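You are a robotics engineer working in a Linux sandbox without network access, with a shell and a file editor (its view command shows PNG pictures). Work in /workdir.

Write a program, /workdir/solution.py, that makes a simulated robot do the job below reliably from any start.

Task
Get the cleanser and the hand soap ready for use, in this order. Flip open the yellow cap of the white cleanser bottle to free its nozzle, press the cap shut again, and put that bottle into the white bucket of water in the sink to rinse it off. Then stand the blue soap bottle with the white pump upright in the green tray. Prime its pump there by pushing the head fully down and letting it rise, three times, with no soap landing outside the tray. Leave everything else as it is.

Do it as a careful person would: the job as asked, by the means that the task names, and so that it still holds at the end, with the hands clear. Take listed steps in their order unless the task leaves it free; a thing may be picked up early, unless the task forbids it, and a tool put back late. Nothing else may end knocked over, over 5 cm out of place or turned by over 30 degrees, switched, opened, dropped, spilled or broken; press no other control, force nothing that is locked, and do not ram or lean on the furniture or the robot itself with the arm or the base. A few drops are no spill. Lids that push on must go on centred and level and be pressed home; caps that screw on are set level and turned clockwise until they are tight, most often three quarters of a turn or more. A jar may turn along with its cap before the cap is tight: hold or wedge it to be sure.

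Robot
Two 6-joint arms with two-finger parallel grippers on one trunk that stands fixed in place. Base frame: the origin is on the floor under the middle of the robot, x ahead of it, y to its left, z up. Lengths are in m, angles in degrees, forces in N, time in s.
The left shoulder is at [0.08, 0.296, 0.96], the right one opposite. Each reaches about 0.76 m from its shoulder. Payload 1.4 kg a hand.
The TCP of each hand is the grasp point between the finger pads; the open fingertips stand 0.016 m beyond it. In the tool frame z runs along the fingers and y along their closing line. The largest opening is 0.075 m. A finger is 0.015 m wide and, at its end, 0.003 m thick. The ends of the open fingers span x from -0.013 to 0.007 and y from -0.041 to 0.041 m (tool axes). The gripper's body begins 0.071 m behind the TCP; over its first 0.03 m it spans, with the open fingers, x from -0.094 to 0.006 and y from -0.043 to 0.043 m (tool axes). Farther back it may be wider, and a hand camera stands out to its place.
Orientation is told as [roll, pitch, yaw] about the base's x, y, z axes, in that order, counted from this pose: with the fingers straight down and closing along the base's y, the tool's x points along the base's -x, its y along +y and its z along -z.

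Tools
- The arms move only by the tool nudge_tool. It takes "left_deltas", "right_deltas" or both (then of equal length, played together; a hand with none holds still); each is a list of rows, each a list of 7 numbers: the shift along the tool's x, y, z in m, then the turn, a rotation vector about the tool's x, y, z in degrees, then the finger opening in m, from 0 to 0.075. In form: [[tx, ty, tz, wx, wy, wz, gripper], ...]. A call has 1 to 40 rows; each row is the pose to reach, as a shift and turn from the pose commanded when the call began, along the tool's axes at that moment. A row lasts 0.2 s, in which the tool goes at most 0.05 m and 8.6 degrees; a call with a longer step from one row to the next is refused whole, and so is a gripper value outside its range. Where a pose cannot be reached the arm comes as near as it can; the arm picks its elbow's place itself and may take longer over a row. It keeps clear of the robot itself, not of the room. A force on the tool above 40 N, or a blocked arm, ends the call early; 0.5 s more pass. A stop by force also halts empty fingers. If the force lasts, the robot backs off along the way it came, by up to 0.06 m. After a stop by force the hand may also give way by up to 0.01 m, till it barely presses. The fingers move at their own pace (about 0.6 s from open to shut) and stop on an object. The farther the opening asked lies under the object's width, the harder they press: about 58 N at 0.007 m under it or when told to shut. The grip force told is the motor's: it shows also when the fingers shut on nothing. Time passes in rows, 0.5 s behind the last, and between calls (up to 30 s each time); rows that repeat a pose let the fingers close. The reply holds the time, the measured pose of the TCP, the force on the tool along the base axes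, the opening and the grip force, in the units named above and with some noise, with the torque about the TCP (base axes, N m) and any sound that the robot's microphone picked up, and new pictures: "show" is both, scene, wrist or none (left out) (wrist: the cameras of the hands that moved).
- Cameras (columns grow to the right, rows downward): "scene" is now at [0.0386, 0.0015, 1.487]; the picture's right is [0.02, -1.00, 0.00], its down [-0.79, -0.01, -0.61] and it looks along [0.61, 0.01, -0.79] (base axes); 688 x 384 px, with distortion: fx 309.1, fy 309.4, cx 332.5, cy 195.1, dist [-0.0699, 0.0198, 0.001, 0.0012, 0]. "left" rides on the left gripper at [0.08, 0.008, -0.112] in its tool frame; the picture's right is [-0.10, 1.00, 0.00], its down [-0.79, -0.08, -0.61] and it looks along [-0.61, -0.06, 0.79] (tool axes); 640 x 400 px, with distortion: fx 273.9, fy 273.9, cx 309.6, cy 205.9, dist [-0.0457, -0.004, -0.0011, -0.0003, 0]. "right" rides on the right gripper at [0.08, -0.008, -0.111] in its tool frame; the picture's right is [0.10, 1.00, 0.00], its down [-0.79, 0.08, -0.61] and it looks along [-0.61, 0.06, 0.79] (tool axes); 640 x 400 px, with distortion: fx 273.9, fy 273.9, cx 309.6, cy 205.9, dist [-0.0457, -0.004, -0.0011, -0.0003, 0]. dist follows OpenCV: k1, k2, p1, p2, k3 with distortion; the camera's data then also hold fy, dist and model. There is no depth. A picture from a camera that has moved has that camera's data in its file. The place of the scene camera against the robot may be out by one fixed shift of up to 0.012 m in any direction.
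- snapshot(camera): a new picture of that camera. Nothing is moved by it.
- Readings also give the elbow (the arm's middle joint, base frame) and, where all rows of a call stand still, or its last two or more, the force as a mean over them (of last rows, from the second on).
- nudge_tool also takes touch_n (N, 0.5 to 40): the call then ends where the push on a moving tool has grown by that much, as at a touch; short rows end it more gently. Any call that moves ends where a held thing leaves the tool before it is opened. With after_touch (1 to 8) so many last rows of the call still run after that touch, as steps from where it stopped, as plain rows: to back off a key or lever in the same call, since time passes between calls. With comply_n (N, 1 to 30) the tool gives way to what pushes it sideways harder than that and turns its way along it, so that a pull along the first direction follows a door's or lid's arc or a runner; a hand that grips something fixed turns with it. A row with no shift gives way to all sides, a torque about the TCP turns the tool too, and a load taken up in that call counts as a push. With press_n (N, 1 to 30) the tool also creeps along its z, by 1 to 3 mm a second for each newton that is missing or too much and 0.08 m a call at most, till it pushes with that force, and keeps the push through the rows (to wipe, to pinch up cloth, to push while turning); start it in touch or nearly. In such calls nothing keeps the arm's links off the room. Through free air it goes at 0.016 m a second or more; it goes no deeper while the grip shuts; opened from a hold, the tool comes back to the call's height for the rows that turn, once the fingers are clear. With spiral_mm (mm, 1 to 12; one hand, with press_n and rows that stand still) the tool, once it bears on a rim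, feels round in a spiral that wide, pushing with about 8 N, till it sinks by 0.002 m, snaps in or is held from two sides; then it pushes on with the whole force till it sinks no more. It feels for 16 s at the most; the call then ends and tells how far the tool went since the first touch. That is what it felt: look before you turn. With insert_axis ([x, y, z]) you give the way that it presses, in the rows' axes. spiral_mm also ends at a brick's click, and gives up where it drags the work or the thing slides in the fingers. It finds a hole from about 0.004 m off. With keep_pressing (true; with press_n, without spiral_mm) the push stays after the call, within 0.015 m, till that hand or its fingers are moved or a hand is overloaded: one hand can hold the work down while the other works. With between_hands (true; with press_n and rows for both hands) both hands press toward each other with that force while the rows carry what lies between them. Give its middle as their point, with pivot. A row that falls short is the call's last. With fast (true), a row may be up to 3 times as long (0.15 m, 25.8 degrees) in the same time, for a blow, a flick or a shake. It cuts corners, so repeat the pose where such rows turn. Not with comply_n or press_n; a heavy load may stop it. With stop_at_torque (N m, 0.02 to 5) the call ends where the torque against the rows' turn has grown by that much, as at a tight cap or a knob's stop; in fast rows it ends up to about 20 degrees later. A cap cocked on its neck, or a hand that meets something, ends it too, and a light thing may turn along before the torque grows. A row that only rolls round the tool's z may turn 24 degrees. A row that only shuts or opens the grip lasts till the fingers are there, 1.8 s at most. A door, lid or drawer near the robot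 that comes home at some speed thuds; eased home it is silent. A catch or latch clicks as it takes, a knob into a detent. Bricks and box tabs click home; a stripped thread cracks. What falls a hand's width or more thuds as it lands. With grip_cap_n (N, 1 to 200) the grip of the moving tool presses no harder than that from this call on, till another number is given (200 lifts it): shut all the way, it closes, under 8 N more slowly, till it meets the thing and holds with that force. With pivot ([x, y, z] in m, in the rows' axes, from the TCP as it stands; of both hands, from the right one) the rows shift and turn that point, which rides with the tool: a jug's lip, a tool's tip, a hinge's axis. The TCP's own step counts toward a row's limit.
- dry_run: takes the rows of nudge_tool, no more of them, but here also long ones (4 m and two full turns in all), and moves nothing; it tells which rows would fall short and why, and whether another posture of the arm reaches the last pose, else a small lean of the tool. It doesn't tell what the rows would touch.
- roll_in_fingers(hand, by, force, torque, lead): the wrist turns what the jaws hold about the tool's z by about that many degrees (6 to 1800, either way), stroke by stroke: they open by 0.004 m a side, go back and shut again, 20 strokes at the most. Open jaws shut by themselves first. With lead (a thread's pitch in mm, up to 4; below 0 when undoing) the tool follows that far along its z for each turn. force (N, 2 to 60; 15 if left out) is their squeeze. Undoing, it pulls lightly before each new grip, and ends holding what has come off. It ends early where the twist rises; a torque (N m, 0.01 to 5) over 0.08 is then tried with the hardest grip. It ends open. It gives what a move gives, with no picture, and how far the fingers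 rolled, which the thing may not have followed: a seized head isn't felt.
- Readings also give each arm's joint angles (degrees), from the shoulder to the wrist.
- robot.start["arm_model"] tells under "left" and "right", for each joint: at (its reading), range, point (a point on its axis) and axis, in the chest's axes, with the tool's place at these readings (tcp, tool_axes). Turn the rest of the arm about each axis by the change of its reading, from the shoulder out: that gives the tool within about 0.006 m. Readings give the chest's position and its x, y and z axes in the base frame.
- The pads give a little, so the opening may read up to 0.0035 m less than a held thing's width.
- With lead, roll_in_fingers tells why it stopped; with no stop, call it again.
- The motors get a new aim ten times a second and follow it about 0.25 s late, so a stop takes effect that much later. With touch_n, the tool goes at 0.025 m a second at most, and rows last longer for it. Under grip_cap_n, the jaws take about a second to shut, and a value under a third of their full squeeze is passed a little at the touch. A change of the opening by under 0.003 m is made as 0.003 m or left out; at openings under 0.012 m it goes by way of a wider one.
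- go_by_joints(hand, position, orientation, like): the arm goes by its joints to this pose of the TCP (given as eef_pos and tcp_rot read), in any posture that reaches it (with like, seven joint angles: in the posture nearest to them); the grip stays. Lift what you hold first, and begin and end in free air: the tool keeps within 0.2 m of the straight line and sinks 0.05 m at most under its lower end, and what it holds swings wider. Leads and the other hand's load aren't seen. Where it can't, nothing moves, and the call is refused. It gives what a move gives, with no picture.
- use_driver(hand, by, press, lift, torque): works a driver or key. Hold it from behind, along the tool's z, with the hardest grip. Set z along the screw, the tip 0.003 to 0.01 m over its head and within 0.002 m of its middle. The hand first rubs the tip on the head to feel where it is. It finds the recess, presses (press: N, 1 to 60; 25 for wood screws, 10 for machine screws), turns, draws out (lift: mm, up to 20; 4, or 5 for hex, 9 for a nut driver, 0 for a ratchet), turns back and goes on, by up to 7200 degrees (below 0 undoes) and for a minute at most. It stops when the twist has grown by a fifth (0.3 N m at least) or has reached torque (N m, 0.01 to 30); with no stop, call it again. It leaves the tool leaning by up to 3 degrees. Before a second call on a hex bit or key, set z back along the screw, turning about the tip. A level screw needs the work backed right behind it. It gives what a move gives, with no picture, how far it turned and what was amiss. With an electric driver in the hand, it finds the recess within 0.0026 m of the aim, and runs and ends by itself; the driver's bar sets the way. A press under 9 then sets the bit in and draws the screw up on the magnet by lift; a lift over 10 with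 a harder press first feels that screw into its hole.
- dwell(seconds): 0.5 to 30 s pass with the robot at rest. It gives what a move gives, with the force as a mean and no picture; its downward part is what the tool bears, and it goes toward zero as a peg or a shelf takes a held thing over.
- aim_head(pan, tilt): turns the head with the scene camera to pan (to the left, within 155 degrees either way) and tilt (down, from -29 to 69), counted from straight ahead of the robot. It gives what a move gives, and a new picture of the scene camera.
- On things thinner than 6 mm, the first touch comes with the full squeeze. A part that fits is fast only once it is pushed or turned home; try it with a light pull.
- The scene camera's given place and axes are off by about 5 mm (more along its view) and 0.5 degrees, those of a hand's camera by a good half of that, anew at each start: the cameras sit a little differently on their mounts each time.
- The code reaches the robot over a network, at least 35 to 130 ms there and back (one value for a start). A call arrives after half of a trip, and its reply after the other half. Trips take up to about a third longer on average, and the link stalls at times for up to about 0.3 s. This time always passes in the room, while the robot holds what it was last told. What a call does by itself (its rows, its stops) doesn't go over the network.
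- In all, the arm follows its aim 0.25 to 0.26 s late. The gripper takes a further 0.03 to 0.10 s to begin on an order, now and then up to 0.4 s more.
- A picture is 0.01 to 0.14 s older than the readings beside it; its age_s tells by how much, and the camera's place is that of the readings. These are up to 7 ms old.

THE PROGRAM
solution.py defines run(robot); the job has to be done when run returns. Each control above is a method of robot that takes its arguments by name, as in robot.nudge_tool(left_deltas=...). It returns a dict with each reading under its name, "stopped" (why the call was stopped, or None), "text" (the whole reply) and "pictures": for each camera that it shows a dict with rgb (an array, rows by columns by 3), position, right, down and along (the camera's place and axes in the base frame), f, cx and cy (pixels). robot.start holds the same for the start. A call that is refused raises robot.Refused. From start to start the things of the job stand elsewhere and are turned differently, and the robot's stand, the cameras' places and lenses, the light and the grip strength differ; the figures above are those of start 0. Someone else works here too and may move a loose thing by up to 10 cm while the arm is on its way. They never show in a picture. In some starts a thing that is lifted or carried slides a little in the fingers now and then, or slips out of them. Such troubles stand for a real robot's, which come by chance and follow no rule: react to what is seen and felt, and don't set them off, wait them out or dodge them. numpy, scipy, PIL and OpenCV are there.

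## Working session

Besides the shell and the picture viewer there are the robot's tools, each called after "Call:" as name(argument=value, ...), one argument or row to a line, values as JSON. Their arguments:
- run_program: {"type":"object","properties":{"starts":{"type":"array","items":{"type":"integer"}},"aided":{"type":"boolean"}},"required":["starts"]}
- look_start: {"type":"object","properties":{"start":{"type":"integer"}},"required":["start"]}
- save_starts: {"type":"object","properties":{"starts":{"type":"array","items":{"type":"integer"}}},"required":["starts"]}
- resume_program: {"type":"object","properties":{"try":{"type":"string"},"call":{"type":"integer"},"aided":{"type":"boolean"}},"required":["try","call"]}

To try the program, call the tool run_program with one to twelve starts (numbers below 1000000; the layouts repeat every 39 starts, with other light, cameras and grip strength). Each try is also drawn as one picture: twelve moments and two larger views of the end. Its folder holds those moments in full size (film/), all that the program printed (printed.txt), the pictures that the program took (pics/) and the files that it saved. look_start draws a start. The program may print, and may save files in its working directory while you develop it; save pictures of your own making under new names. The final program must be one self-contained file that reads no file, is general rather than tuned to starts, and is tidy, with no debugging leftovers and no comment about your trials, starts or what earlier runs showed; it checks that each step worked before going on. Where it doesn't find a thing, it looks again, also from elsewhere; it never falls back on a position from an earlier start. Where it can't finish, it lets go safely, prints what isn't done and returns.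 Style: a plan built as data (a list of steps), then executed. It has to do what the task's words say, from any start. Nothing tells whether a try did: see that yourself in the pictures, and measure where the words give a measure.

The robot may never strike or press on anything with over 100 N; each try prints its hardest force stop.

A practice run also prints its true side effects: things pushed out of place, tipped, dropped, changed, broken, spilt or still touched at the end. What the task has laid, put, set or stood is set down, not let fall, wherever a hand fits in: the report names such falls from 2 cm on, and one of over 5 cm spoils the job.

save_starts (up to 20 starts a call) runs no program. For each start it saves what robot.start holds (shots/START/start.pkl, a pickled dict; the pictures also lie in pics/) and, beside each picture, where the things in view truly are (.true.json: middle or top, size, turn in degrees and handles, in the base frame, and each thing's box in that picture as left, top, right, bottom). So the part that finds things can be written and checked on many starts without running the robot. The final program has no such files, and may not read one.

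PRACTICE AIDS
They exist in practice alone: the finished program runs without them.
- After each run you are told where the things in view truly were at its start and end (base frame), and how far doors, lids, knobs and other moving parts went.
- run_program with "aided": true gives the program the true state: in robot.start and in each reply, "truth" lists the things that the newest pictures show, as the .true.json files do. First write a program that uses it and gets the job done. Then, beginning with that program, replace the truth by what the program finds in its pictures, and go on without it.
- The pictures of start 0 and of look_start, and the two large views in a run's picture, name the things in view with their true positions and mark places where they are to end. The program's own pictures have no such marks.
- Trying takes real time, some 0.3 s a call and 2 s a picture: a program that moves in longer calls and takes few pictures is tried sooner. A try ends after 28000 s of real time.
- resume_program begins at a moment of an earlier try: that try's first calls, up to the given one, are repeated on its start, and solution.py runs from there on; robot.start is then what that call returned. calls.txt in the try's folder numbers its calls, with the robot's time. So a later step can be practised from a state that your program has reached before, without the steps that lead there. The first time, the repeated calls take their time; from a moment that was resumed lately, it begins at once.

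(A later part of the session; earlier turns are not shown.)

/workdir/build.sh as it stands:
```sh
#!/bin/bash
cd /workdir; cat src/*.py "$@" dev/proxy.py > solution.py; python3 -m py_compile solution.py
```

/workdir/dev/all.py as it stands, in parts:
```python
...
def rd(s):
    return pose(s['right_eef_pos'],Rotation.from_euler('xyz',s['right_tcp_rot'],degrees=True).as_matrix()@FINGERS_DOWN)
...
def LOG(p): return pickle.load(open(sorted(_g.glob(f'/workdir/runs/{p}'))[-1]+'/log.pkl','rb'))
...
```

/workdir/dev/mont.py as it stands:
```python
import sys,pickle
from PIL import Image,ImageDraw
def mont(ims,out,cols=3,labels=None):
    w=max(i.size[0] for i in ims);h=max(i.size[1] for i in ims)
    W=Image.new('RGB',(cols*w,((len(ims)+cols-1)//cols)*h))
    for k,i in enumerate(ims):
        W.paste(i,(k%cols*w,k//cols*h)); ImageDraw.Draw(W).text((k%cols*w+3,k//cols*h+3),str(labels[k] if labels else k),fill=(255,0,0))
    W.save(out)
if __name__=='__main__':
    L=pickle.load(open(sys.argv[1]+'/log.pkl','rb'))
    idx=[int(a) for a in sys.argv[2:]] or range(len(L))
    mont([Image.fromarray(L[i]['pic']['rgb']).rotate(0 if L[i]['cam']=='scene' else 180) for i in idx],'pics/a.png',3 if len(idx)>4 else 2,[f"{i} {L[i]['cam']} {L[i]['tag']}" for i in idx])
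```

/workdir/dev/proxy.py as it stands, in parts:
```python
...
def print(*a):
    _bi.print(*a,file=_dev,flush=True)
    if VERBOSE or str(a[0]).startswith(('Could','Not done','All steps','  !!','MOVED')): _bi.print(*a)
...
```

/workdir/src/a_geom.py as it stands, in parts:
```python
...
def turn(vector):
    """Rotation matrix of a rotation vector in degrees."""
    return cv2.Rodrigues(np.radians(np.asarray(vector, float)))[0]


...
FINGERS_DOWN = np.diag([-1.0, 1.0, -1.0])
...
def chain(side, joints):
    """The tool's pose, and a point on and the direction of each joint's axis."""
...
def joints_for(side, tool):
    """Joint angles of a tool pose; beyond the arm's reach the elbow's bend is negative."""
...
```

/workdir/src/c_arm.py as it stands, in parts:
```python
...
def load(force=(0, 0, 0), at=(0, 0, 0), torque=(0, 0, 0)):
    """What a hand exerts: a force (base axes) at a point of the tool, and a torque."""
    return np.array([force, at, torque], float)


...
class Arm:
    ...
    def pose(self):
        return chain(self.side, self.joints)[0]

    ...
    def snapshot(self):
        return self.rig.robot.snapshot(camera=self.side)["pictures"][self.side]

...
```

View /workdir/runs/025_start49/film.png

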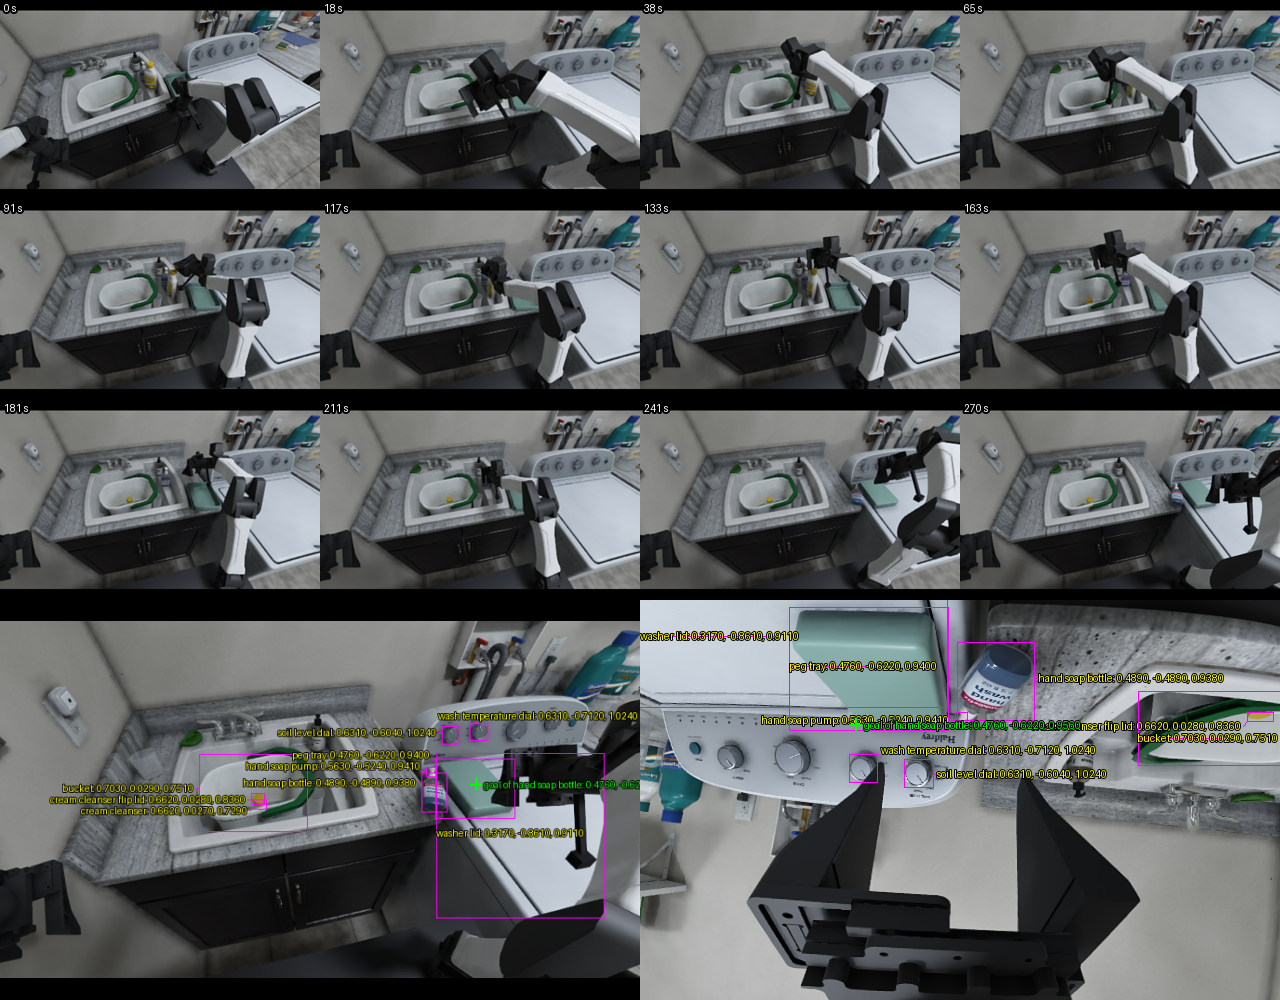

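```bash
cd /workdir && cat > dev/calls.py <<'E'
import sys; sys.path.insert(0,'/workdir/dev')
from all import *
C=pickle.load(open(f'/workdir/runs/{sys.argv[1]}/calls.pkl','rb'))
a,b=map(int,sys.argv[2:4]); cmd=None; t=0
np.set_printoptions(formatter={'float':lambda v:'%g'%v})
for n,name,kw,r in C:
    if name=='go_by_joints' and kw['hand']=='right': cmd=pose(kw['position'],Rotation.from_euler('xyz',kw['orientation'],degrees=True).as_matrix()@FINGERS_DOWN)
    if name=='nudge_tool' and cmd is not None and 'right_deltas' in kw:
        d=kw['right_deltas'][-1]; cmd=cmd@pose(d[:3],turn(d[3:6]))
    if a<=n<=b and cmd is not None:
        extra=[l for l in r['text'].split('\n') if not l.startswith(('time_s','left_','right_','chest','head','right joints','left joints'))]
        q=joints_for('right',rd(r))
        print(n,len(kw.get('right_deltas',[])),'%.1f'%(r['time_s']-t),np.round(r['right_eef_pos'],3),q.round(1),'cmd-meas',((cmd-rd(r))[:3,3]*1e3).round(),(joints_for('right',cmd)-q).round(1),np.round(r['right_wrist_force']),' | '.join(extra)[:60])
    if r['stopped']: cmd=rd(r)
    t=r['time_s']
E
python3 dev/calls.py 025_start38 156 170; python3 dev/calls.py 025_start49 0 66;  python3 dev/calls.py 025_start49 123 147
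```

```text
156 8 2.3 [0.523 -0.358 1.116] [-6.4 -75.3 52.9 65.3 -1.3 -2.4] cmd-meas [7 -2 3] [-0.5 6.1 -10.9 7.8 1.1 -0] [-4 1 -4] 
159 2 1.9 [0.575 -0.36 1.111] [-4.1 -64.7 41.2 63.9 -10 6.7] cmd-meas [8 -1 -2] [-0.2 7.1 -12.8 8.7 0.4 0.6] [1 -1 0] 
160 2 1.1 [0.575 -0.361 1.111] [-4.1 -64.6 41.3 63.8 -10.2 6.9] cmd-meas [7 -1 -1] [-0.2 7.1 -12.8 8.8 0.5 0.4] [-6 -1 -4] 
163 4 1.7 [0.577 -0.36 1.078] [-3.9 -66.2 50.8 56.8 -10.2 6.9] cmd-meas [2 0 5] [-0.2 3.6 -7.9 6.5 0.5 0.5] [7 0 4] 
164 2 0.9 [0.577 -0.361 1.077] [-4.2 -66.3 51 56.6 -9.8 6.9] cmd-meas [3 -1 1] [-0.4 4.8 -9.3 7.8 1 0.6] [2 -1 1] 
165 2 1.0 [0.575 -0.36 1.077] [-4.2 -66.2 50.7 57.3 -9.5 7] cmd-meas [4 -2 -2] [-0.5 5.4 -9.7 7.8 1 0.6] [-4 0 -2] 
166 2 1.0 [0.577 -0.361 1.074] [-4.4 -65.2 49.5 58.3 -9.4 7.2] cmd-meas [3 -1 -3] [-0.5 5.1 -9.2 7.6 1 0.4] [2 1 1] 
167 2 1.1 [0.576 -0.361 1.072] [-4.3 -64.9 49.3 58.7 -9.4 6.8] cmd-meas [4 -2 -4] [-0.5 5.5 -9.6 7.9 1.1 0.2] [-4 0 -2] 
168 2 1.3 [0.577 -0.361 1.071] [-4.3 -64.7 49.2 58.7 -9.4 6.8] cmd-meas [3 -1 -3] [-0.5 5.3 -9.5 7.8 1 0.2] [-6 1 0] 
169 16 3.8 [0.576 -0.361 1.058] [-4.5 -64.9 51.9 57 -9 7.1] cmd-meas [-45 6 -83] [-0.2 8.1 -2.1 15.7 1.6 -0.1] [-0 -0 15] 
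3 0 1.3 [0.302 -0.47 1.096] [-42.4 -103.8 81.3 77.6 19.7 -25.8] cmd-meas [-2 -0 4] [-0.7 -0.2 -0.7 0.7 0.8 -0.8] [2 1 0] 
4 0 1.3 [0.301 -0.471 1.095] [-42.8 -103.8 81.5 77.6 19.8 -26.2] cmd-meas [-1 1 5] [-0.3 -0.2 -0.8 0.6 0.8 -0.3] [0 4 -5] 
5 10 2.7 [0.416 -0.351 1.153] [-22 -99.7 75.6 66.6 42.1 -50.3] cmd-meas [4 1 3] [0.2 0.1 -0.1 -1.1 0.3 -0.1] [-3 0 -4] 
8 12 3.4 [0.35 -0.254 1.112] [-5.2 -120.3 100.2 54.8 20.3 20] cmd-meas [0 1 -0] [0.4 -0.2 0.3 -0.3 -0.7 0.5] [1 -2 3] 
11 12 3.5 [0.37 -0.259 1.114] [7.8 -104.7 79.9 74.2 8.3 -35.2] cmd-meas [-0 0 1] [0.5 0.1 -0.4 0.3 -0.7 -0.2] [-3 -0 -4] 
14 6 2.2 [0.352 -0.118 1.086] [35 -92 72.3 76.2 -7.9 4.9] cmd-meas [1 1 1] [0.2 0.4 -0.7 0.3 -0.5 0.6] [-4 -4 -6] 
17 13 3.7 [0.474 -0.075 1.161] [38.1 -77.4 52.8 64.5 -40.1 58.3] cmd-meas [1 1 -1] [0.1 -0.1 0.7 -1 -0.3 0.1] [-4 -6 -6] 
20 14 3.8 [0.601 -0.038 1.104] [30 -50.4 27.3 54.4 -10.2 -20.2] cmd-meas [5 1 -7] [-0.3 0.8 0.2 -0.9 0.6 -0.3] [-3 -1 1] 
23 6 2.2 [0.546 -0.15 1.164] [16.2 -72.4 45.8 57.5 1.6 5.2] cmd-meas [-2 -2 7] [-0.4 -0.1 -1.3 1 0.8 0.2] [-0 0 -4] 
26 9 5.2 [0.558 -0.364 1.076] [-21.2 -52 30.9 82.2 56.9 -51.7] cmd-meas [-1 1 -2] [-0.1 0.5 -0.5 1 0.6 -0.7] [-2 2 -1] 
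29 19 5.1 [0.553 -0.197 1.077] [23.3 -51.6 26.7 83.6 -46.3 41.2] cmd-meas [1 1 -2] [0.1 0.5 -0.4 0.3 -0.4 0.5] [-10 -7 -8] 
32 8 2.7 [0.574 -0.267 1.075] [4 -53.3 25.2 79.6 -0.6 -1.7] cmd-meas [0 -0 4] [-0.1 -0 -0.8 0.3 0.4 -0.2] [5 1 4] 
35 8 7.1 [0.604 -0.281 1.004] [-5.4 -69.4 84.5 10.8 27.7 -10.4] cmd-meas [2 -1 12] [-0.1 -0.7 -0.6 -0.4 0.3 -0.2] [-3 1 -3] 
38 5 2.2 [0.658 -0.257 0.998] [-1.9 -58 70.1 12.1 24.5 -8.8] cmd-meas [2 1 -3] [0.2 0.8 -1 0.7 -0.5 0.3] [-6 -2 -2] 
39 2 1.1 [0.661 -0.258 0.997] [-1.9 -57.4 69.1 12.8 24.5 -9] cmd-meas [2 1 -3] [0.3 0.5 -0.4 0.1 -0.5 -0] [-6 0 -1] 
40 2 1.8 [0.661 -0.258 0.997] [-1.9 -57.4 69.1 12.8 24.3 -9.1] cmd-meas [1 1 -3] [0.2 0.5 -0.3 0.1 -0.3 0.1] [-4 -0 0] 
41 2 1.0 [0.662 -0.258 0.999] [-1.9 -57.5 69.2 12.3 24.2 -9.2] cmd-meas [15 3 58] [0.2 -1.8 -2.3 -5.9 0.4 0.1] [3 -1 -3] 
42 22 5.1 [0.657 -0.26 0.997] [9.1 -58.8 71.1 11.8 -20.5 4.8] cmd-meas [1 0 -8] [0.1 0.9 -0.3 0.3 -0.4 0.3] [0 0 3] 
43 2 1.2 [0.657 -0.26 0.997] [9.1 -58.8 71.1 11.9 -20.6 4.9] cmd-meas [1 0 -8] [0.1 0.9 -0.2 0.2 -0.3 0.3] [-0 -0 2] 
44 2 1.3 [0.657 -0.26 0.997] [9.1 -58.8 71.2 11.8 -20.5 4.9] cmd-meas [1 0 -8] [0.1 0.9 -0.3 0.3 -0.4 0.3] [-0 0 2] 
45 3 1.3 [0.599 -0.249 0.993] [11.9 -70.3 89.1 5.5 -23.2 5.7] cmd-meas [-2 -0 2] [0.1 -0.5 0.3 0.2 -0.5 0.4] [6 0 1] 
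46 7 2.1 [0.548 -0.172 1.072] [28.8 -50.7 30 82 -57.7 48.9] cmd-meas [2 0 -5] [-0.1 1.5 -1.5 0.9 -0.3 0.1] [-5 -5 -2] 
49 22 5.6 [0.565 -0.366 1.066] [-21.1 -49.6 28.8 82.5 56.5 -51.4] cmd-meas [0 -0 -1] [-0.2 0.5 -0.4 0.4 0.7 -0.3] [-2 3 -2] 
52 10 3.0 [0.585 -0.268 1.06] [3.8 -48.4 19.9 81.6 -0.7 -1.3] cmd-meas [-1 1 2] [0.2 -0.5 0.5 -0.4 -0.1 0.5] [3 0 2] 
55 9 3.2 [0.607 -0.266 1.016] [3.5 -72.2 85.6 10.7 2.5 -8.4] cmd-meas [0 4 7] [0.5 -0.6 -0 -0.5 -0.1 -0.3] [4 -0 -0] 
63 3 2.6 [0.657 -0.257 1.006] [4.3 -61 72.1 12.6 1.4 -8] cmd-meas [2 1 -3] [0.1 0.7 -0.7 0.3 -0.2 -0.1] [-8 -2 -2] 
66 1 1.5 [0.659 -0.257 1.006] [4.3 -60.6 71.5 12.6 1.4 -8] cmd-meas [2 0 -3] [0.1 0.7 -0.7 0.5 -0.2 -0.1] [-5 -2 -1] 
123 0 1.2 [0.279 -0.454 1.082] [-43.2 -105 83 83.3 20 -27.9] cmd-meas [-2 3 -1] [-0.2 -0.5 0.6 0.5 0.6 -0.4] [3 -1 1] 
124 0 1.3 [0.279 -0.454 1.082] [-43.2 -105 83 83.3 20 -27.9] cmd-meas [-2 3 -1] [-0.2 -0.5 0.6 0.5 0.6 -0.4] [2 -1 2] 
125 20 4.8 [0.657 -0.18 1.017] [21.7 -38.6 26.4 53.1 -47.4 26.5] cmd-meas [-1 2 -9] [0.3 0.9 0.1 0.1 -0.6 0.7] [-2 -1 1] 
128 18 4.6 [0.667 -0.349 1.005] [-14.6 -38.3 27.6 53.1 46.7 -29.8] cmd-meas [-0 -1 -4] [-0.2 0.6 -0.2 0.1 0.5 -0] [-8 4 -2] 
131 8 2.6 [0.673 -0.263 1.003] [3.7 -38.5 21.6 59.6 -0.4 -1] cmd-meas [-1 1 8] [0.2 -0.6 -0.5 0.5 -0.5 0.2] [8 -0 2] 
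134 4 2.6 [0.727 -0.25 0.97] [5.7 -41.6 47.7 18.2 -5.8 0.7] cmd-meas [2 2 -11] [0.2 1.5 -1 0.6 -0.2 0.2] [-0 -1 2] 
141 2 2.4 [0.726 -0.25 0.958] [5.6 -40.7 47.7 18.4 -5.6 0.7] cmd-meas [2 2 1] [0.2 0.6 -1.1 0.4 -0.3 0.2] [-6 -0 -0] 
142 5 2.2 [0.767 -0.248 0.889] [5.4 -17.5 15.8 32 -5.4 0.7] cmd-meas [6 -2 28] [-0.3 -2.9 2.5 -3.5 0.6 -0.1] [16 2 0] stops so far: 1 | stopped in row 5 (right hand): the arm was
143 1 0.8 [0.769 -0.248 0.898] [5.4 -18.3 16.1 31.3 -5.4 0.7] cmd-meas [-2 -0 -9] [0 0.8 -0.3 0.8 -0 -0] [15 2 0] stops so far: 1
144 2 1.3 [0.77 -0.248 0.899] [5.4 -18.1 15.8 30.9 -5.4 0.6] cmd-meas [-4 -1 -11] [-0 0.6 0 1.1 -0.1 0] [10 -0 0] stops so far: 1
145 2 1.1 [0.732 -0.246 0.944] [5.9 -38.9 48.7 14.7 -5.5 0.8] cmd-meas [-9 -1 -34] [0.2 2.2 -0.3 3.4 -0.7 0.4] [7 -0 -0] stops so far: 1
146 22 1.9 [0.706 -0.244 1.018] [3.3 -51.3 58.5 11.2 4.3 7.5] cmd-meas [-429 -208 68] [-46.7 -54.1 24.2 72.6 16.3 -35.8] [-9 -2 -3] stops so far: 2, the hardest at 40 N | stopped in row 6 (rig
147 0 1.2 [0.701 -0.245 1.005] [3.4 -51.2 59.1 13 4.1 7] cmd-meas [5 1 13] [-0 -0.1 -0.6 -1.9 0.1 0.5] [-9 -0 -2] stops so far: 2, the hardest at 40 N
```

```bash
cd /workdir && python3 dev/calls.py 025_start38 121 156 | cut -c1-150; python3 - <<'E'
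import sys; sys.path.insert(0,'/workdir/dev')
from all import *
C=pickle.load(open('/workdir/runs/025_start49/calls.pkl','rb'))
for n,name,kw,r in C:
    if n in(134,141,142): print(n,{k:v for k,v in r.items() if k not in('truth','text') and not k.startswith('left')})
L=LOG('025_start49')
ims=[]
for l in L:
    if 135<=l['n']<=140: print(l['n'],l['pic']['position'],l['pic']['along'],l['pic'].get('age_s')); ims.append(Image.fromarray(l['pic']['rgb']).rotate(180))
mont(ims,'pics/a.png',3)
E
```

```text
121 0 1.3 [0.3 -0.471 1.1] [-43.1 -104.2 80.9 78 20.2 -26.9] cmd-meas [1 1 0] [-0.1 0.2 -0.3 0.3 0.4 0.3] [-2 1 -2] 
122 21 4.9 [0.646 -0.15 1.036] [23.5 -41.5 26.1 55.9 -42.5 30.8] cmd-meas [0 1 -5] [0.1 0.7 -0.2 0.3 -0.4 0.2] [-8 -4 -2] 
125 14 3.6 [0.667 -0.303 1.034] [-8.8 -41.7 26.3 56.2 41 -34.9] cmd-meas [1 -1 -4] [-0.2 0.8 -0.5 -0 0.6 -0.1] [-12 3 -4] 
128 8 2.3 [0.67 -0.224 1.032] [7.4 -42.9 25.5 56 -0.8 -1.9] cmd-meas [0 1 9] [0.1 -0.6 -0.2 -0.2 -0.3 0.3] [-5 -1 -4] 
131 8 2.9 [0.727 -0.195 0.984] [17.8 -35.3 40.6 12.8 -41.9 12.3] cmd-meas [0 2 -10] [0.2 1 0.2 -0.6 -0.3 -0.1] [-0 0 1] 
134 2 1.4 [0.727 -0.195 0.983] [17.8 -35.1 40.7 12.6 -41.9 12.1] cmd-meas [0 2 -9] [0.2 0.8 0.1 -0.4 -0.3 0] [1 1 1] 
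135 5 1.6 [0.768 -0.213 0.956] [14.9 -19.2 16.4 20.1 -39 10.3] cmd-meas [0 -2 -7] [-0.2 0.7 -0.3 0.2 0.3 -0.3] [-13 -2 -1] 
136 2 1.0 [0.769 -0.213 0.954] [14.9 -19.2 17.1 19.1 -39 10.4] cmd-meas [-0 -2 -9] [-0.2 0.9 -0.4 0.6 0.2 0.2] [3 1 1] 
137 2 1.0 [0.769 -0.213 0.954] [14.9 -19.2 17 19.2 -39 10.4] cmd-meas [-0 -2 -10] [-0.2 1 -0.7 0.9 0.1 0.3] [-3 -1 1] 
138 2 1.2 [0.769 -0.214 0.954] [14.9 -19.1 16.7 19.6 -39.3 10.4] cmd-meas [0 -1 -9] [-0.2 0.9 -0.4 0.6 0.4 0.3] [-7 -2 1] 
139 9 2.3 [0.7 -0.221 1.103] [16 -42.8 26.3 35.5 -39.9 11.4] cmd-meas [-3 -0 40] [0.3 -2.5 -0.5 -2.8 -1.1 0.1] [0 -0 -5] 
140 13 3.2 [0.584 -0.37 1.106] [-16.3 -78.6 80.8 14.2 32.3 -12.2] cmd-meas [0 2 27] [-0 -1.6 -0.6 -2.3 0.6 -0.3] [-1 1 -4] 
141 0 1.1 [0.584 -0.37 1.106] [-16.4 -78.6 80.8 14.3 32.3 -12.2] cmd-meas [0 2 26] [0 -1.6 -0.5 -2.4 0.6 -0.2] [3 -0 -2] 
144 18 5.2 [0.585 -0.369 1.042] [-16.5 -76.3 94.4 -3.7 32.6 -11.5] cmd-meas [-3 2 -18] [0.1 0.9 0.7 1.4 0 0.2] [-2 0 2] 
147 2 1.5 [0.585 -0.369 1.043] [-16.5 -76.4 94.5 -3.8 32.7 -11.5] cmd-meas [-3 2 -19] [0.1 1 0.6 1.5 0 0.2] [-0 1 1] right hand out of reach, approach
148 2 1.2 [0.585 -0.369 1.043] [-16.5 -76.4 94.5 -3.8 32.7 -11.5] cmd-meas [-3 2 -19] [0.1 1 0.6 1.5 0 0.2] [-0 -1 0] 
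149 6 1.8 [0.528 -0.385 1.044] [-21.7 -87 106.6 -5.2 37.7 -13.8] cmd-meas [-2 0 3] [-0.1 -0.3 -3.1 6.7 0.1 -0.5] [4 -1 0] 
150 12 3.0 [0.51 -0.398 1.115] [-19.6 -74.5 52.5 68.8 28.9 -34.8] cmd-meas [6 -2 1] [0.2 6.5 -11.2 8.6 -0.3 -0.3] [-5 2 -4] 
153 14 3.6 [0.511 -0.293 1.11] [12.3 -76 57.9 66.2 -40.9 37.4] cmd-meas [3 -2 10] [-0.7 3.9 -9.1 7.4 1.2 0.6] [4 1 1] 
156 8 2.3 [0.523 -0.358 1.116] [-6.4 -75.3 52.9 65.3 -1.3 -2.4] cmd-meas [7 -2 3] [-0.5 6.1 -10.9 7.8 1.1 -0] [-4 1 -4] 
134 {'stopped': None, 'time_s': 186.5, 'right_eef_pos': [0.7267, -0.2496, 0.9702], 'right_tcp_rot': [-4.2, -65.8, 4.0], 'right_wrist_force': [-0.2, -1.3, 2.0], 'right_torque': [-0.06, 0.15, 0.08], 'right_grip_width': 0.075, 'right_grasp_force': 0.0, 'right_joint angles': [5.7, 48.3, 0.0, 61.5, 4.5, 95.7, 0.7], 'right_elbow': [0.2761, -0.2782, 1.1361], "right joints allow a turn about the tool's z of": [110.0, -120.0], 'chest position': [-0.0, -0.0001, 0.9601], 'chest axes': [[1.0, 0.0, 0.0], [0.0, 1.0, 0.0], [0.0, 0.0, 1.0]], 'head pan, tilt': [-12.0, 48.1]}
141 {'stopped': None, 'time_s': 188.9, 'right_eef_pos': [0.7262, -0.25, 0.9584], 'right_tcp_rot': [-4.1, -64.6, 4.0], 'right_wrist_force': [-5.5, -0.4, -0.2], 'right_mean force': [-7.47, -0.88, -1.06], 'right_torque': [-0.02, -0.04, 0.02], 'right_grip_width': 0.0601, 'right_grasp_force': 0.0, 'right_joint angles': [5.6, 49.3, 0.0, 61.5, 4.6, 95.6, 0.7], 'right_elbow': [0.279, -0.278, 1.132], "right joints allow a turn about the tool's z of": [110.0, -120.0], 'chest position': [-0.0, -0.0001, 0.9601], 'chest axes': [[1.0, 0.0, 0.0], [0.0, 1.0, 0.0], [0.0, 0.0, 1.0]], 'head pan, tilt': [-12.0, 48.1]}
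142 {'stopped': 'stopped in row 5 (right hand): the arm was blocked; the commanded pose is now the measured one', 'time_s': 191.1, 'right_eef_pos': [0.7668, -0.2484, 0.8886], 'right_tcp_rot': [-4.3, -59.8, 4.1], 'right_wrist_force': [16.2, 1.5, 0.1], 'right_torque': [0.01, 0.13, 0.02], 'right_grip_width': 0.0601, 'right_grasp_force': 0.1, 'right_joint angles': [5.4, 72.3, 0.0, 29.9, 18.0, 95.4, 0.7], 'right_elbow': [0.3301, -0.274, 1.0402], "right joints allow a turn about the tool's z of": [110.0, -120.0], 'chest position': [-0.0, -0.0001, 0.9601], 'chest axes': [[1.0, 0.0, 0.0], [0.0, 1.0, 0.0], [0.0, 0.0, 1.0]], 'head pan, tilt': [-12.0, 48.1], 'stops so far': 1, 'stopped in row 5 (right hand)': 'the arm was blocked; the commanded pose is now the measured one'}
135 [ 0.589 -0.259  0.938] [0.974 0.071 0.214] 0.043
136 [ 0.59  -0.26   0.934] [0.976 0.071 0.206] 0.028
137 [ 0.59  -0.259  0.932] [0.976 0.072 0.204] 0.052
138 [ 0.589 -0.26   0.93 ] [0.978 0.072 0.196] 0.036
139 [ 0.59  -0.259  0.932] [0.977 0.072 0.203] 0.03
140 [ 0.589 -0.259  0.931] [0.977 0.072 0.202] 0.031
```

View /workdir/pics/a.png

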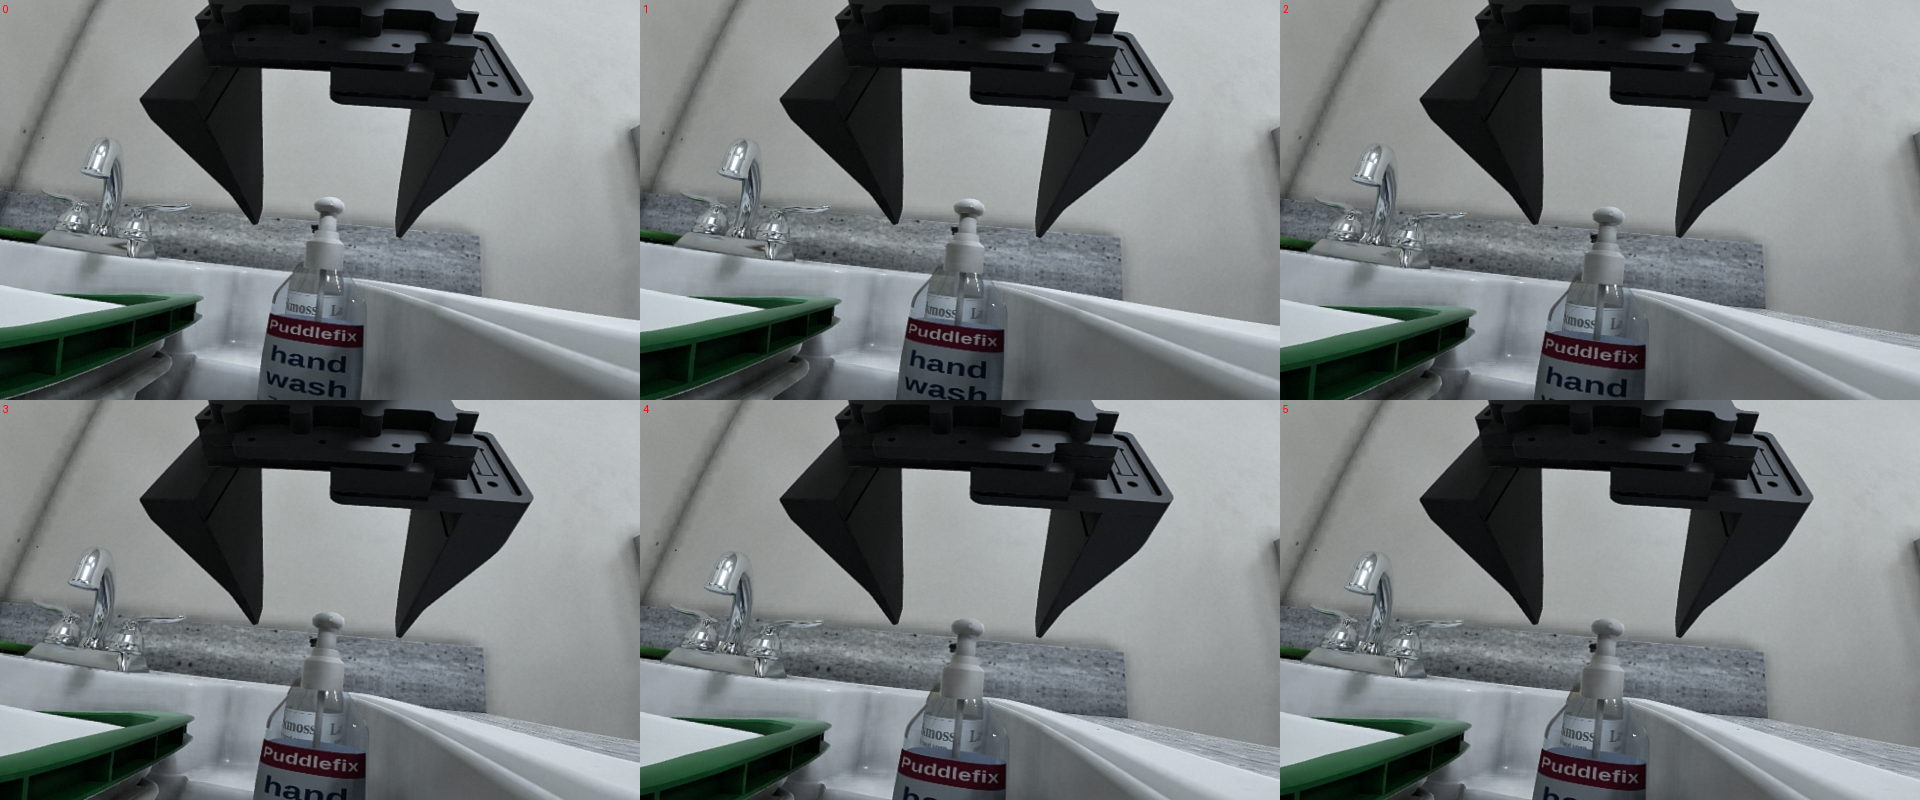

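```bash
cd /workdir && cat dev/e7.py; cut -c1-220 runs/024_start49/dev.txt | head -30; python3 - <<'E'
import pickle,glob
for f in sorted(glob.glob('/workdir/runs/02[2-5]*/calls.pkl')):
    C=pickle.load(open(f,'rb'))
    for n,name,kw,r in C:
        extra=[l for l in r['text'].split('\n') if not l.startswith(('time_s','left_','right_','chest','head','right joints','left joints','stops so far','heard'))]
        if extra: print(f.split('/')[3],n,name,r['right_eef_pos'],r['right_joint angles'],extra)
E
```

```text
def main(robot):
    import time
    j=Job(robot); j.survey(); a=j.arm; cap=j.room.cap; top=cap[:3,3]
    h=natural_heading(top)
    for T in [backed(j.cap_grip(h,16),.07),pose(top+.04*UP-.08*toward(h),aimed(h,42))]*2:
        j.go(T); V=[]
        for k in range(10):
            V.append(a.look()); time.sleep(.05 if k<7 else 1)
        t=[see_lid(v,cap) for v in V]
        print([None if x is None else round((x[0]-cap)[2,3]*1e3) for x in t],[round(float(v.joints[1:4].sum()),1) for v in V],[round(float(v.joints[2]),1) for v in V])
off [-0.   1.1 -2.5 -5.1  0.4  1.2] mount [-0.9 -1.3 -1.9] D [33.3  2.1 -0.6] tab 5 bucket ([-2.0, -0.0], -0.5) tray ([-4.0, -7.0], 1.7) front 0.485
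[36, 38, 15, 3, 1, 1, 1, 1, 1, 1] [24.2, 24.2, 24.2, 24.2, 23.7, 23.7, 23.7, 23.7, 23.6, 23.6] [93.1, 93.0, 93.0, 93.1, 92.5, 92.5, 92.5, 92.5, 92.5, 92.5]
[-2, -2, -2, -2, -2, -2, -2, -2, -2, -2] [47.9, 47.9, 47.9, 47.9, 47.9, 47.9, 47.9, 47.9, 47.9, 48.0] [39.3, 39.3, 39.3, 39.3, 39.3, 39.4, 39.4, 39.4, 39.4, 39.4]
[1, 1, 1, 1, 1, 1, 1, 1, 1, 1] [22.5, 22.5, 22.5, 22.5, 22.5, 22.5, 22.5, 22.5, 22.5, 22.5] [91.5, 91.5, 91.5, 91.5, 91.6, 91.6, 91.6, 91.6, 91.6, 91.6]
[-2, -2, -2, -2, -2, -2, -2, -2, -2, -2] [47.8, 47.8, 47.8, 47.8, 47.8, 47.8, 47.8, 47.8, 47.8, 47.8] [39.4, 39.4, 39.4, 39.4, 39.4, 39.4, 39.4, 39.4, 39.4, 39.5]
cpu 15
022_start38 132 nudge_tool [0.5835, -0.3598, 1.0785] [-1.0, 25.4, 0.0, 63.4, 42.5, 112.4, 18.4] ['stopped in row 15 (right hand): the arm was blocked; the commanded pose is now the measured one']
022_start38 154 nudge_tool [0.5815, -0.3558, 1.0802] [-1.7, 24.6, 0.0, 63.8, 42.7, 107.8, 14.7] ['stopped in row 15 (right hand): the arm was blocked; the commanded pose is now the measured one']
023_start52 65 nudge_tool [0.6357, -0.1985, 1.1559] [5.2, 30.8, 0.0, 49.2, 33.5, 70.1, -10.6] ['stopped in row 6 (right hand): the held thing left the tool; the commanded pose is now the measured one']
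025_start38 147 nudge_tool [0.5849, -0.3693, 1.0429] [-16.5, 13.6, 0.0, 108.2, -17.6, 57.3, -11.5] ["right hand out of reach, approached as far as the arm can: row 1 (row 1: the arm can't take that pose from this posture; short by 0.0 m and 3.0 degrees)"]
025_start49 142 nudge_tool [0.7668, -0.2484, 0.8886] [5.4, 72.3, 0.0, 29.9, 18.0, 95.4, 0.7] ['stopped in row 5 (right hand): the arm was blocked; the commanded pose is now the measured one']
025_start49 146 nudge_tool [0.7065, -0.2441, 1.0176] [3.4, 38.8, 0.0, 72.1, -2.5, 85.7, 7.5] ['stopped in row 6 (right hand): the force on the tool passed its limit at 40 N (the readings are from after the stop); the commanded pose is now the measured one']
```

```bash
cd /workdir && python3 - <<'E'
import sys; sys.path.insert(0,'/workdir/dev')
from all import *
import glob
for d in sorted(glob.glob('/workdir/runs/02[1-5]*'),key=lambda d:int(d.split('start')[1])%39):
    try: off,mount,told,D,sh=pickle.load(open(d+'/cal.pkl','rb'))
    except Exception: continue
    s=int(d.split('start')[1]); st=pickle.load(open(f'/workdir/shots/{s%39}/start.pkl','rb'))
    q=joints_for('right',rd(st)); e=lambda q:((chain('right',q+off)[0]-chain('right',q)[0])[:3,3]*1e3).round()
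    print(d.split('/')[-1].ljust(12),str(s%39).ljust(3),off.round(1),'D',(D*1e3).round(),'scene',(sh*1e3).round(),'at start',e(q),'home',e(joints_for('right',pose([.3,-.245,.885],FINGERS_DOWN))),'level',e(np.array([4,-60,70,12,0,0.])))
E
```

```text
022_start0   0   [-0.   0.4 -0.8  1.9 -0.4 -2.7] D [-0. -3.  1.] scene [-8.  1.  0.] at start [-3. -4.  3.] home [-3. -4.  3.] level [-1. -3. -4.]
022_start1   1   [-0.   1.1 -1.8  2.6  0.9  0.2] D [-3.  2. -1.] scene [-11.  -2.   0.] at start [-2.  3.  3.] home [-2.  2.  4.] level [ 0.  3. -7.]
021_start2   2   [-0.   0.4 -0.9  1.8  0.8  4.1] D [-1.  6.  0.] scene [-17.  16.   0.] at start [-3.  5.  3.] home [-3.  5.  3.] level [-2.  5. -4.]
021_start3   3   [ 0.   1.1 -1.8  0.1  1.2 -3. ] D [ 8.  2. -1.] scene [1. 4. 0.] at start [ 7. -3.  2.] home [8. 3. 2.] level [6. 2. 2.]
025_start4   4   [ 0.   0.9 -1.3  1.9 -0.1  0.5] D [-1. -0. -0.] scene [-26.   1.   0.] at start [-1. -0.  2.] home [-1. -0.  2.] level [ 0.  0. -6.]
025_start5   5   [-0.   0.5 -0.8 -1.2  0.4  4.8] D [10.  5.  0.] scene [4. 1. 0.] at start [ 8. -0.  0.] home [ 9.  7. -0.] level [5. 5. 6.]
025_start6   6   [-0.   0.7 -0.4  4.6  2.1  2. ] D [-15.   9.   0.] scene [-38.  16.   0.] at start [-19.   4.   3.] home [-19.   4.   3.] level [-10.   7. -20.]
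025_start7   7   [ 0.   0.7 -1.8 -0.4 -0.2 -1.8] D [10. -3. -0.] scene [-2.  7.  0.] at start [11.  0.  3.] home [11.  0.  3.] level [ 7. -1.  8.]
025_start8   8   [ 0.   0.5 -0.7  2.   1.3  2.3] D [-3.  6. -0.] scene [-8. 10.  0.] at start [-6.  4.  2.] home [-5.  4.  2.] level [-2.  5. -7.]
024_start88  10  [ 0.   1.1 -2.4 -5.3  0.3  1.4] D [34.  2. -1.] scene [16.  4.  0.] at start [35.  2.  0.] home [34.  9.  1.] level [19.  3. 27.]
023_start49  10  [-0.   1.  -2.4 -5.1  0.4  1.2] D [32.  1. -1.] scene [13. 10.  0.] at start [34.  2.  1.] home [34.  9.  2.] level [18.  3. 28.]
024_start49  10  [-0.   1.1 -2.5 -5.1  0.4  1.2] D [33.  2. -1.] scene [19.  7.  0.] at start [35.  2.  1.] home [34.  9.  2.] level [19.  3. 27.]
025_start49  10  [ 0.   1.  -2.4 -5.   0.4  1.3] D [32.  1.  1.] scene [10. 10.  0.] at start [34.  2.  1.] home [34.  9.  2.] level [18.  4. 28.]
022_start11  11  [-0.   0.9 -1.7  1.4  0.6 -0. ] D [ 0.  2. -0.] scene [-8.  1.  0.] at start [3. 2. 3.] home [2. 2. 3.] level [ 3.  2. -1.]
023_start52  13  [-0.   0.5 -1.2  0.3 -1.3 -1.5] D [ 4. -7. -0.] scene [ 7. -2.  0.] at start [ 6. -4.  2.] home [ 6. -4.  2.] level [ 4. -5.  4.]
023_start57  18  [-0.   0.7 -1.7  1.7  0.8 -1. ] D [-1.  3. -0.] scene [-38.   4.   0.] at start [1. 2. 4.] home [1. 2. 4.] level [ 2.  2. -0.]
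023_start59  20  [-0.   0.7 -1.6  0.9  0.  -1.4] D [ 2. -1. -0.] scene [ 7. 13.  0.] at start [ 5. -1.  3.] home [ 4. -0.  3.] level [ 3. -1.  2.]
022_start24  24  [ 0.   0.9 -1.4  2.7 -0.1  0.9] D [-3. -0.  0.] scene [-38.   4.   0.] at start [-5.  4.  4.] home [-4. -0.  3.] level [-1.  0. -8.]
023_start68  29  [ 0.   0.8 -0.4  3.9  1.4 -0.4] D [-11.   4.  -0.] scene [-38.  10.   0.] at start [-15.   1.   2.] home [-15.   1.   2.] level [ -8.   3. -18.]
022_start34  34  [-0.   0.8 -1.6 -1.6 -0.6 -2. ] D [15. -3. -0.] scene [-2.  1.  0.] at start [  9. -11.   2.] home [15. -0.  1.] level [ 9. -3. 10.]
023_start75  36  [ 0.   0.6 -1.5 -1.8  0.8  2.1] D [14.  5.  0.] scene [-2.  7.  0.] at start [12. -4.  2.] home [15.  7.  2.] level [ 9.  5. 13.]
025_start75  36  [-0.   0.7 -1.8 -1.6  0.8  2.2] D [14.  5.  0.] scene [-2.  4.  0.] at start [13. -4.  3.] home [16.  7.  2.] level [ 9.  5. 13.]
025_start38  38  [ 0.   0.9 -1.6  2.8  0.6  2. ] D [-4.  4. -0.] scene [-14.   4.   0.] at start [-4.  3.  4.] home [-4.  3.  4.] level [-1.  3. -6.]
022_start38  38  [ 0.   1.1 -1.7  2.7  0.6  2.1] D [-3.  2. -1.] scene [-14.   1.   0.] at start [-3.  3.  4.] home [-3.  3.  4.] level [-0.  3. -7.]
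021_start38  38  [ 0.   1.2 -1.7  2.5  0.6  1.9] D [-1.  4. -1.] scene [-8.  1.  0.] at start [-3.  3.  3.] home [-3.  3.  3.] level [ 0.  3. -8.]
```

```bash
cd /workdir && cat runs/025_start49/calls.txt | sed -n 132,143p | cut -c1-100; python3 - <<'E'
import pickle
C=pickle.load(open('/workdir/runs/025_start49/calls.pkl','rb'))
d={n:kw for n,name,kw,r in C}
open('/workdir/dev/e8.py','w').write(f'''
def main(robot):
    def burst(n):
        for k in range(n):
            p=robot.snapshot(camera='scene')['pictures']['scene']
    burst(8)
    robot.nudge_tool(**{d[141]!r})
    burst(1)
    r=robot.nudge_tool(**{d[142]!r},show='both'); print(r['text'])
    burst(5)
    robot.snapshot(camera='right')
''')
print(d[142])
E
./build.sh dev/e8.py
```

```text
132 184.0 s snapshot
133 184.2 s snapshot
134 186.5 s nudge_tool
135 186.7 s snapshot
136 186.8 s snapshot
137 187.0 s snapshot
138 187.1 s snapshot
139 187.3 s snapshot
140 187.5 s snapshot
141 188.9 s nudge_tool
142 191.1 s nudge_tool
143 191.9 s nudge_tool
{'right_deltas': [[0.0072578931039324335, -0.000368339144888874, 0.008224991073272625, 0.010692580307948476, 0.999121506587607, -0.08987758269385453, 0.06], [0.01071676881324235, -0.0018777243438969915, 0.02210123197045427, -0.0031292581534219203, 1.0102961718881973, -0.056617952935884404, 0.06], [0.014944170223665898, -0.0027600300039695713, 0.039276819725070855, -0.09227878176594385, 1.020316214007271, -0.05214528023888854, 0.06], [0.018276780055934028, -0.0016836326950632752, 0.053197638282660165, -0.2917221036113933, 1.0232862313698312, -0.11134062464411762, 0.06], [0.019497079648392868, -0.0013181802608285276, 0.058597213571197904, -0.34937040259265806, 1.0241036862163078, -0.13353251607159514, 0.06]]}
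```

Call:
resume_program(
  try="025_start49",
  call=134,
  aided=true,
)

```text
start 49: the program ran to its end; ended at 192 s after 17 calls; force stops 0; side effects: hand soap is still touched; cream cleanser was let fall 3 cm into its place; picture: runs/026_start49/film.png
truly, at the start (base frame, m): cream cleanser flip lid middle [0.647, -0.259, 1.038], turned to -0.0 degrees (shut 0.0, open 150.0); cream cleanser middle [0.647, -0.259, 0.931], turned -139.0 degrees; bucket middle [0.703, 0.029, 0.751], turned -84.0 degrees; hand soap bottle middle [0.756, -0.249, 0.894], turned 172.0 degrees; hand soap pump middle [0.759, -0.248, 0.976], slid to -0.0 (shut 0.0, open 0.009); peg tray middle [0.505, -0.404, 0.934], turned 171.0 degrees
truly, at the end (base frame, m): cream cleanser flip lid middle [0.662, 0.028, 0.836], turned to -0.0 degrees (shut 0.0, open 150.0); cream cleanser middle [0.662, 0.027, 0.729], turned -177.0 degrees; bucket middle [0.703, 0.029, 0.751], turned -84.0 degrees; hand soap bottle middle [0.756, -0.249, 0.894], turned 172.0 degrees; hand soap pump middle [0.759, -0.248, 0.976], slid to -0.0 (shut 0.0, open 0.009); castile soap pump middle [0.896, -0.233, 0.98], slid to -0.0 (shut 0.0, open 0.009); castile soap bottle middle [0.901, -0.234, 0.897], turned -90.0 degrees; bucket handle middle [0.717, -0.106, 0.886], turned to -0.0 degrees (shut 0.0, open 164.0); tall plastic cup middle [0.715, -0.182, 0.695], turned -90.0 degrees; peg tray middle [0.505, -0.404, 0.934], turned 171.0 degrees; swivel spout middle [0.864, 0.038, 1.019], turned to 35.5 degrees (shut -35.0, open 60.0); cold tap handle middle [0.927, 0.025, 0.969], turned to 0.0 degrees (shut 0.0, open 80.0); soil level dial middle [0.631, -0.604, 1.024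], turned to 76.0 degrees (shut 0.0, open 114.0); hot tap handle middle [0.926, 0.138, 0.969], turned to 0.0 degrees (shut 0.0, open 80.0)
truly, parts that move: cream cleanser flip lid turns from 0 (shut) to 150 (open) degrees: -0 at the start, -0 to 149.2 on the way, -0 at the end; hand soap pump slides from 0 (shut) to 9 (open) mm: -0 at the start, -0 to -0 on the way, -0 at the end; outlet test button slides from 0 (shut) to 2 (open) mm: -0 at the start, -0 to -0 on the way, -0 at the end; outlet reset button slides from 0 (shut) to 2 (open) mm: -0 at the start, -0 to -0 on the way, -0 at the end; soil level dial turns from 0 (shut) to 114 (open) degrees: 76 at the start, 76 to 76 on the way, 76 at the end; bucket handle turns from 0 (shut) to 164 (open) degrees: -0 at the start, -0 to -0 on the way, -0 at the end; wash temperature dial turns from 0 (shut) to 114 (open) degrees: 76 at the start, 76 to 76 on the way, 76 at the end; washer lid turns from 0 (shut) to 103 (open) degrees: -0 at the start, -0 to -0 on the way, -0 at the end
time_s: 190.9
left_eef_pos: [0.2189, 0.3601, 1.0698]
left_tcp_rot: [0.4, -19.9, 15.0]
left_wrist_force: [1.6, 0.3, 0.3]
left_torque: [0.0, 0.06, 0.02]
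left_grip_width: 0.075
left_grasp_force: 0.0
left_joint angles: [-20.9, -26.0, 0.0, 103.0, 83.2, 88.3, -5.6]
left_elbow: [-0.029, 0.2659, 1.1971]
right_eef_pos: [0.7709, -0.2495, 0.9145]
right_tcp_rot: [-4.0, -63.1, 3.8]
right_wrist_force: [-5.2, -0.7, 0.7]
right_torque: [-0.03, 0.04, 0.03]
right_grip_width: 0.0601
right_grasp_force: 0.1
right_joint angles: [5.3, 69.2, 0.0, 32.5, 15.2, 95.3, 0.7]
right_elbow: [0.3259, -0.2761, 1.054]
right joints allow a turn about the tool's z of: [110.0, -120.0]
chest position: [-0.0, -0.0001, 0.9601]
chest axes: [[1.0, 0.0, 0.0], [0.0, 1.0, 0.0], [0.0, 0.0, 1.0]]
head pan, tilt: [-12.0, 48.1]
cpu 1
```

```bash
cd /workdir && python3 - <<'E'
import sys; sys.path.insert(0,'/workdir/dev')
from all import *
L=LOG('026_start49')
S=[l for l in L if l['cam']=='scene']; R=[l for l in L if l['cam']=='right']
print([l['n'] for l in S],[l['n'] for l in R])
g=lambda l:l['pic']['rgb'].astype(float).mean(2)
print([round(float((abs(ndi.gaussian_filter(g(a)-g(b),1))>15).sum())) for a,b in zip(S,S[1:])])
def ana(a,b): return Image.fromarray(np.dstack([g(a),g(b),g(b)]).clip(0,255).astype(np.uint8))
mont([ana(S[0],S[7]),ana(S[9],S[-1]),Image.fromarray(R[0]['pic']['rgb']).rotate(180),Image.fromarray(R[1]['pic']['rgb']).rotate(180)],'pics/a.png',2)
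E
```

```text
[1, 2, 3, 4, 5, 6, 7, 8, 10, 11, 12, 13, 14, 15, 16] [11, 17]
[1586, 2148, 237, 533, 0, 0, 0, 552, 17367, 0, 697, 486, 459, 575]
```

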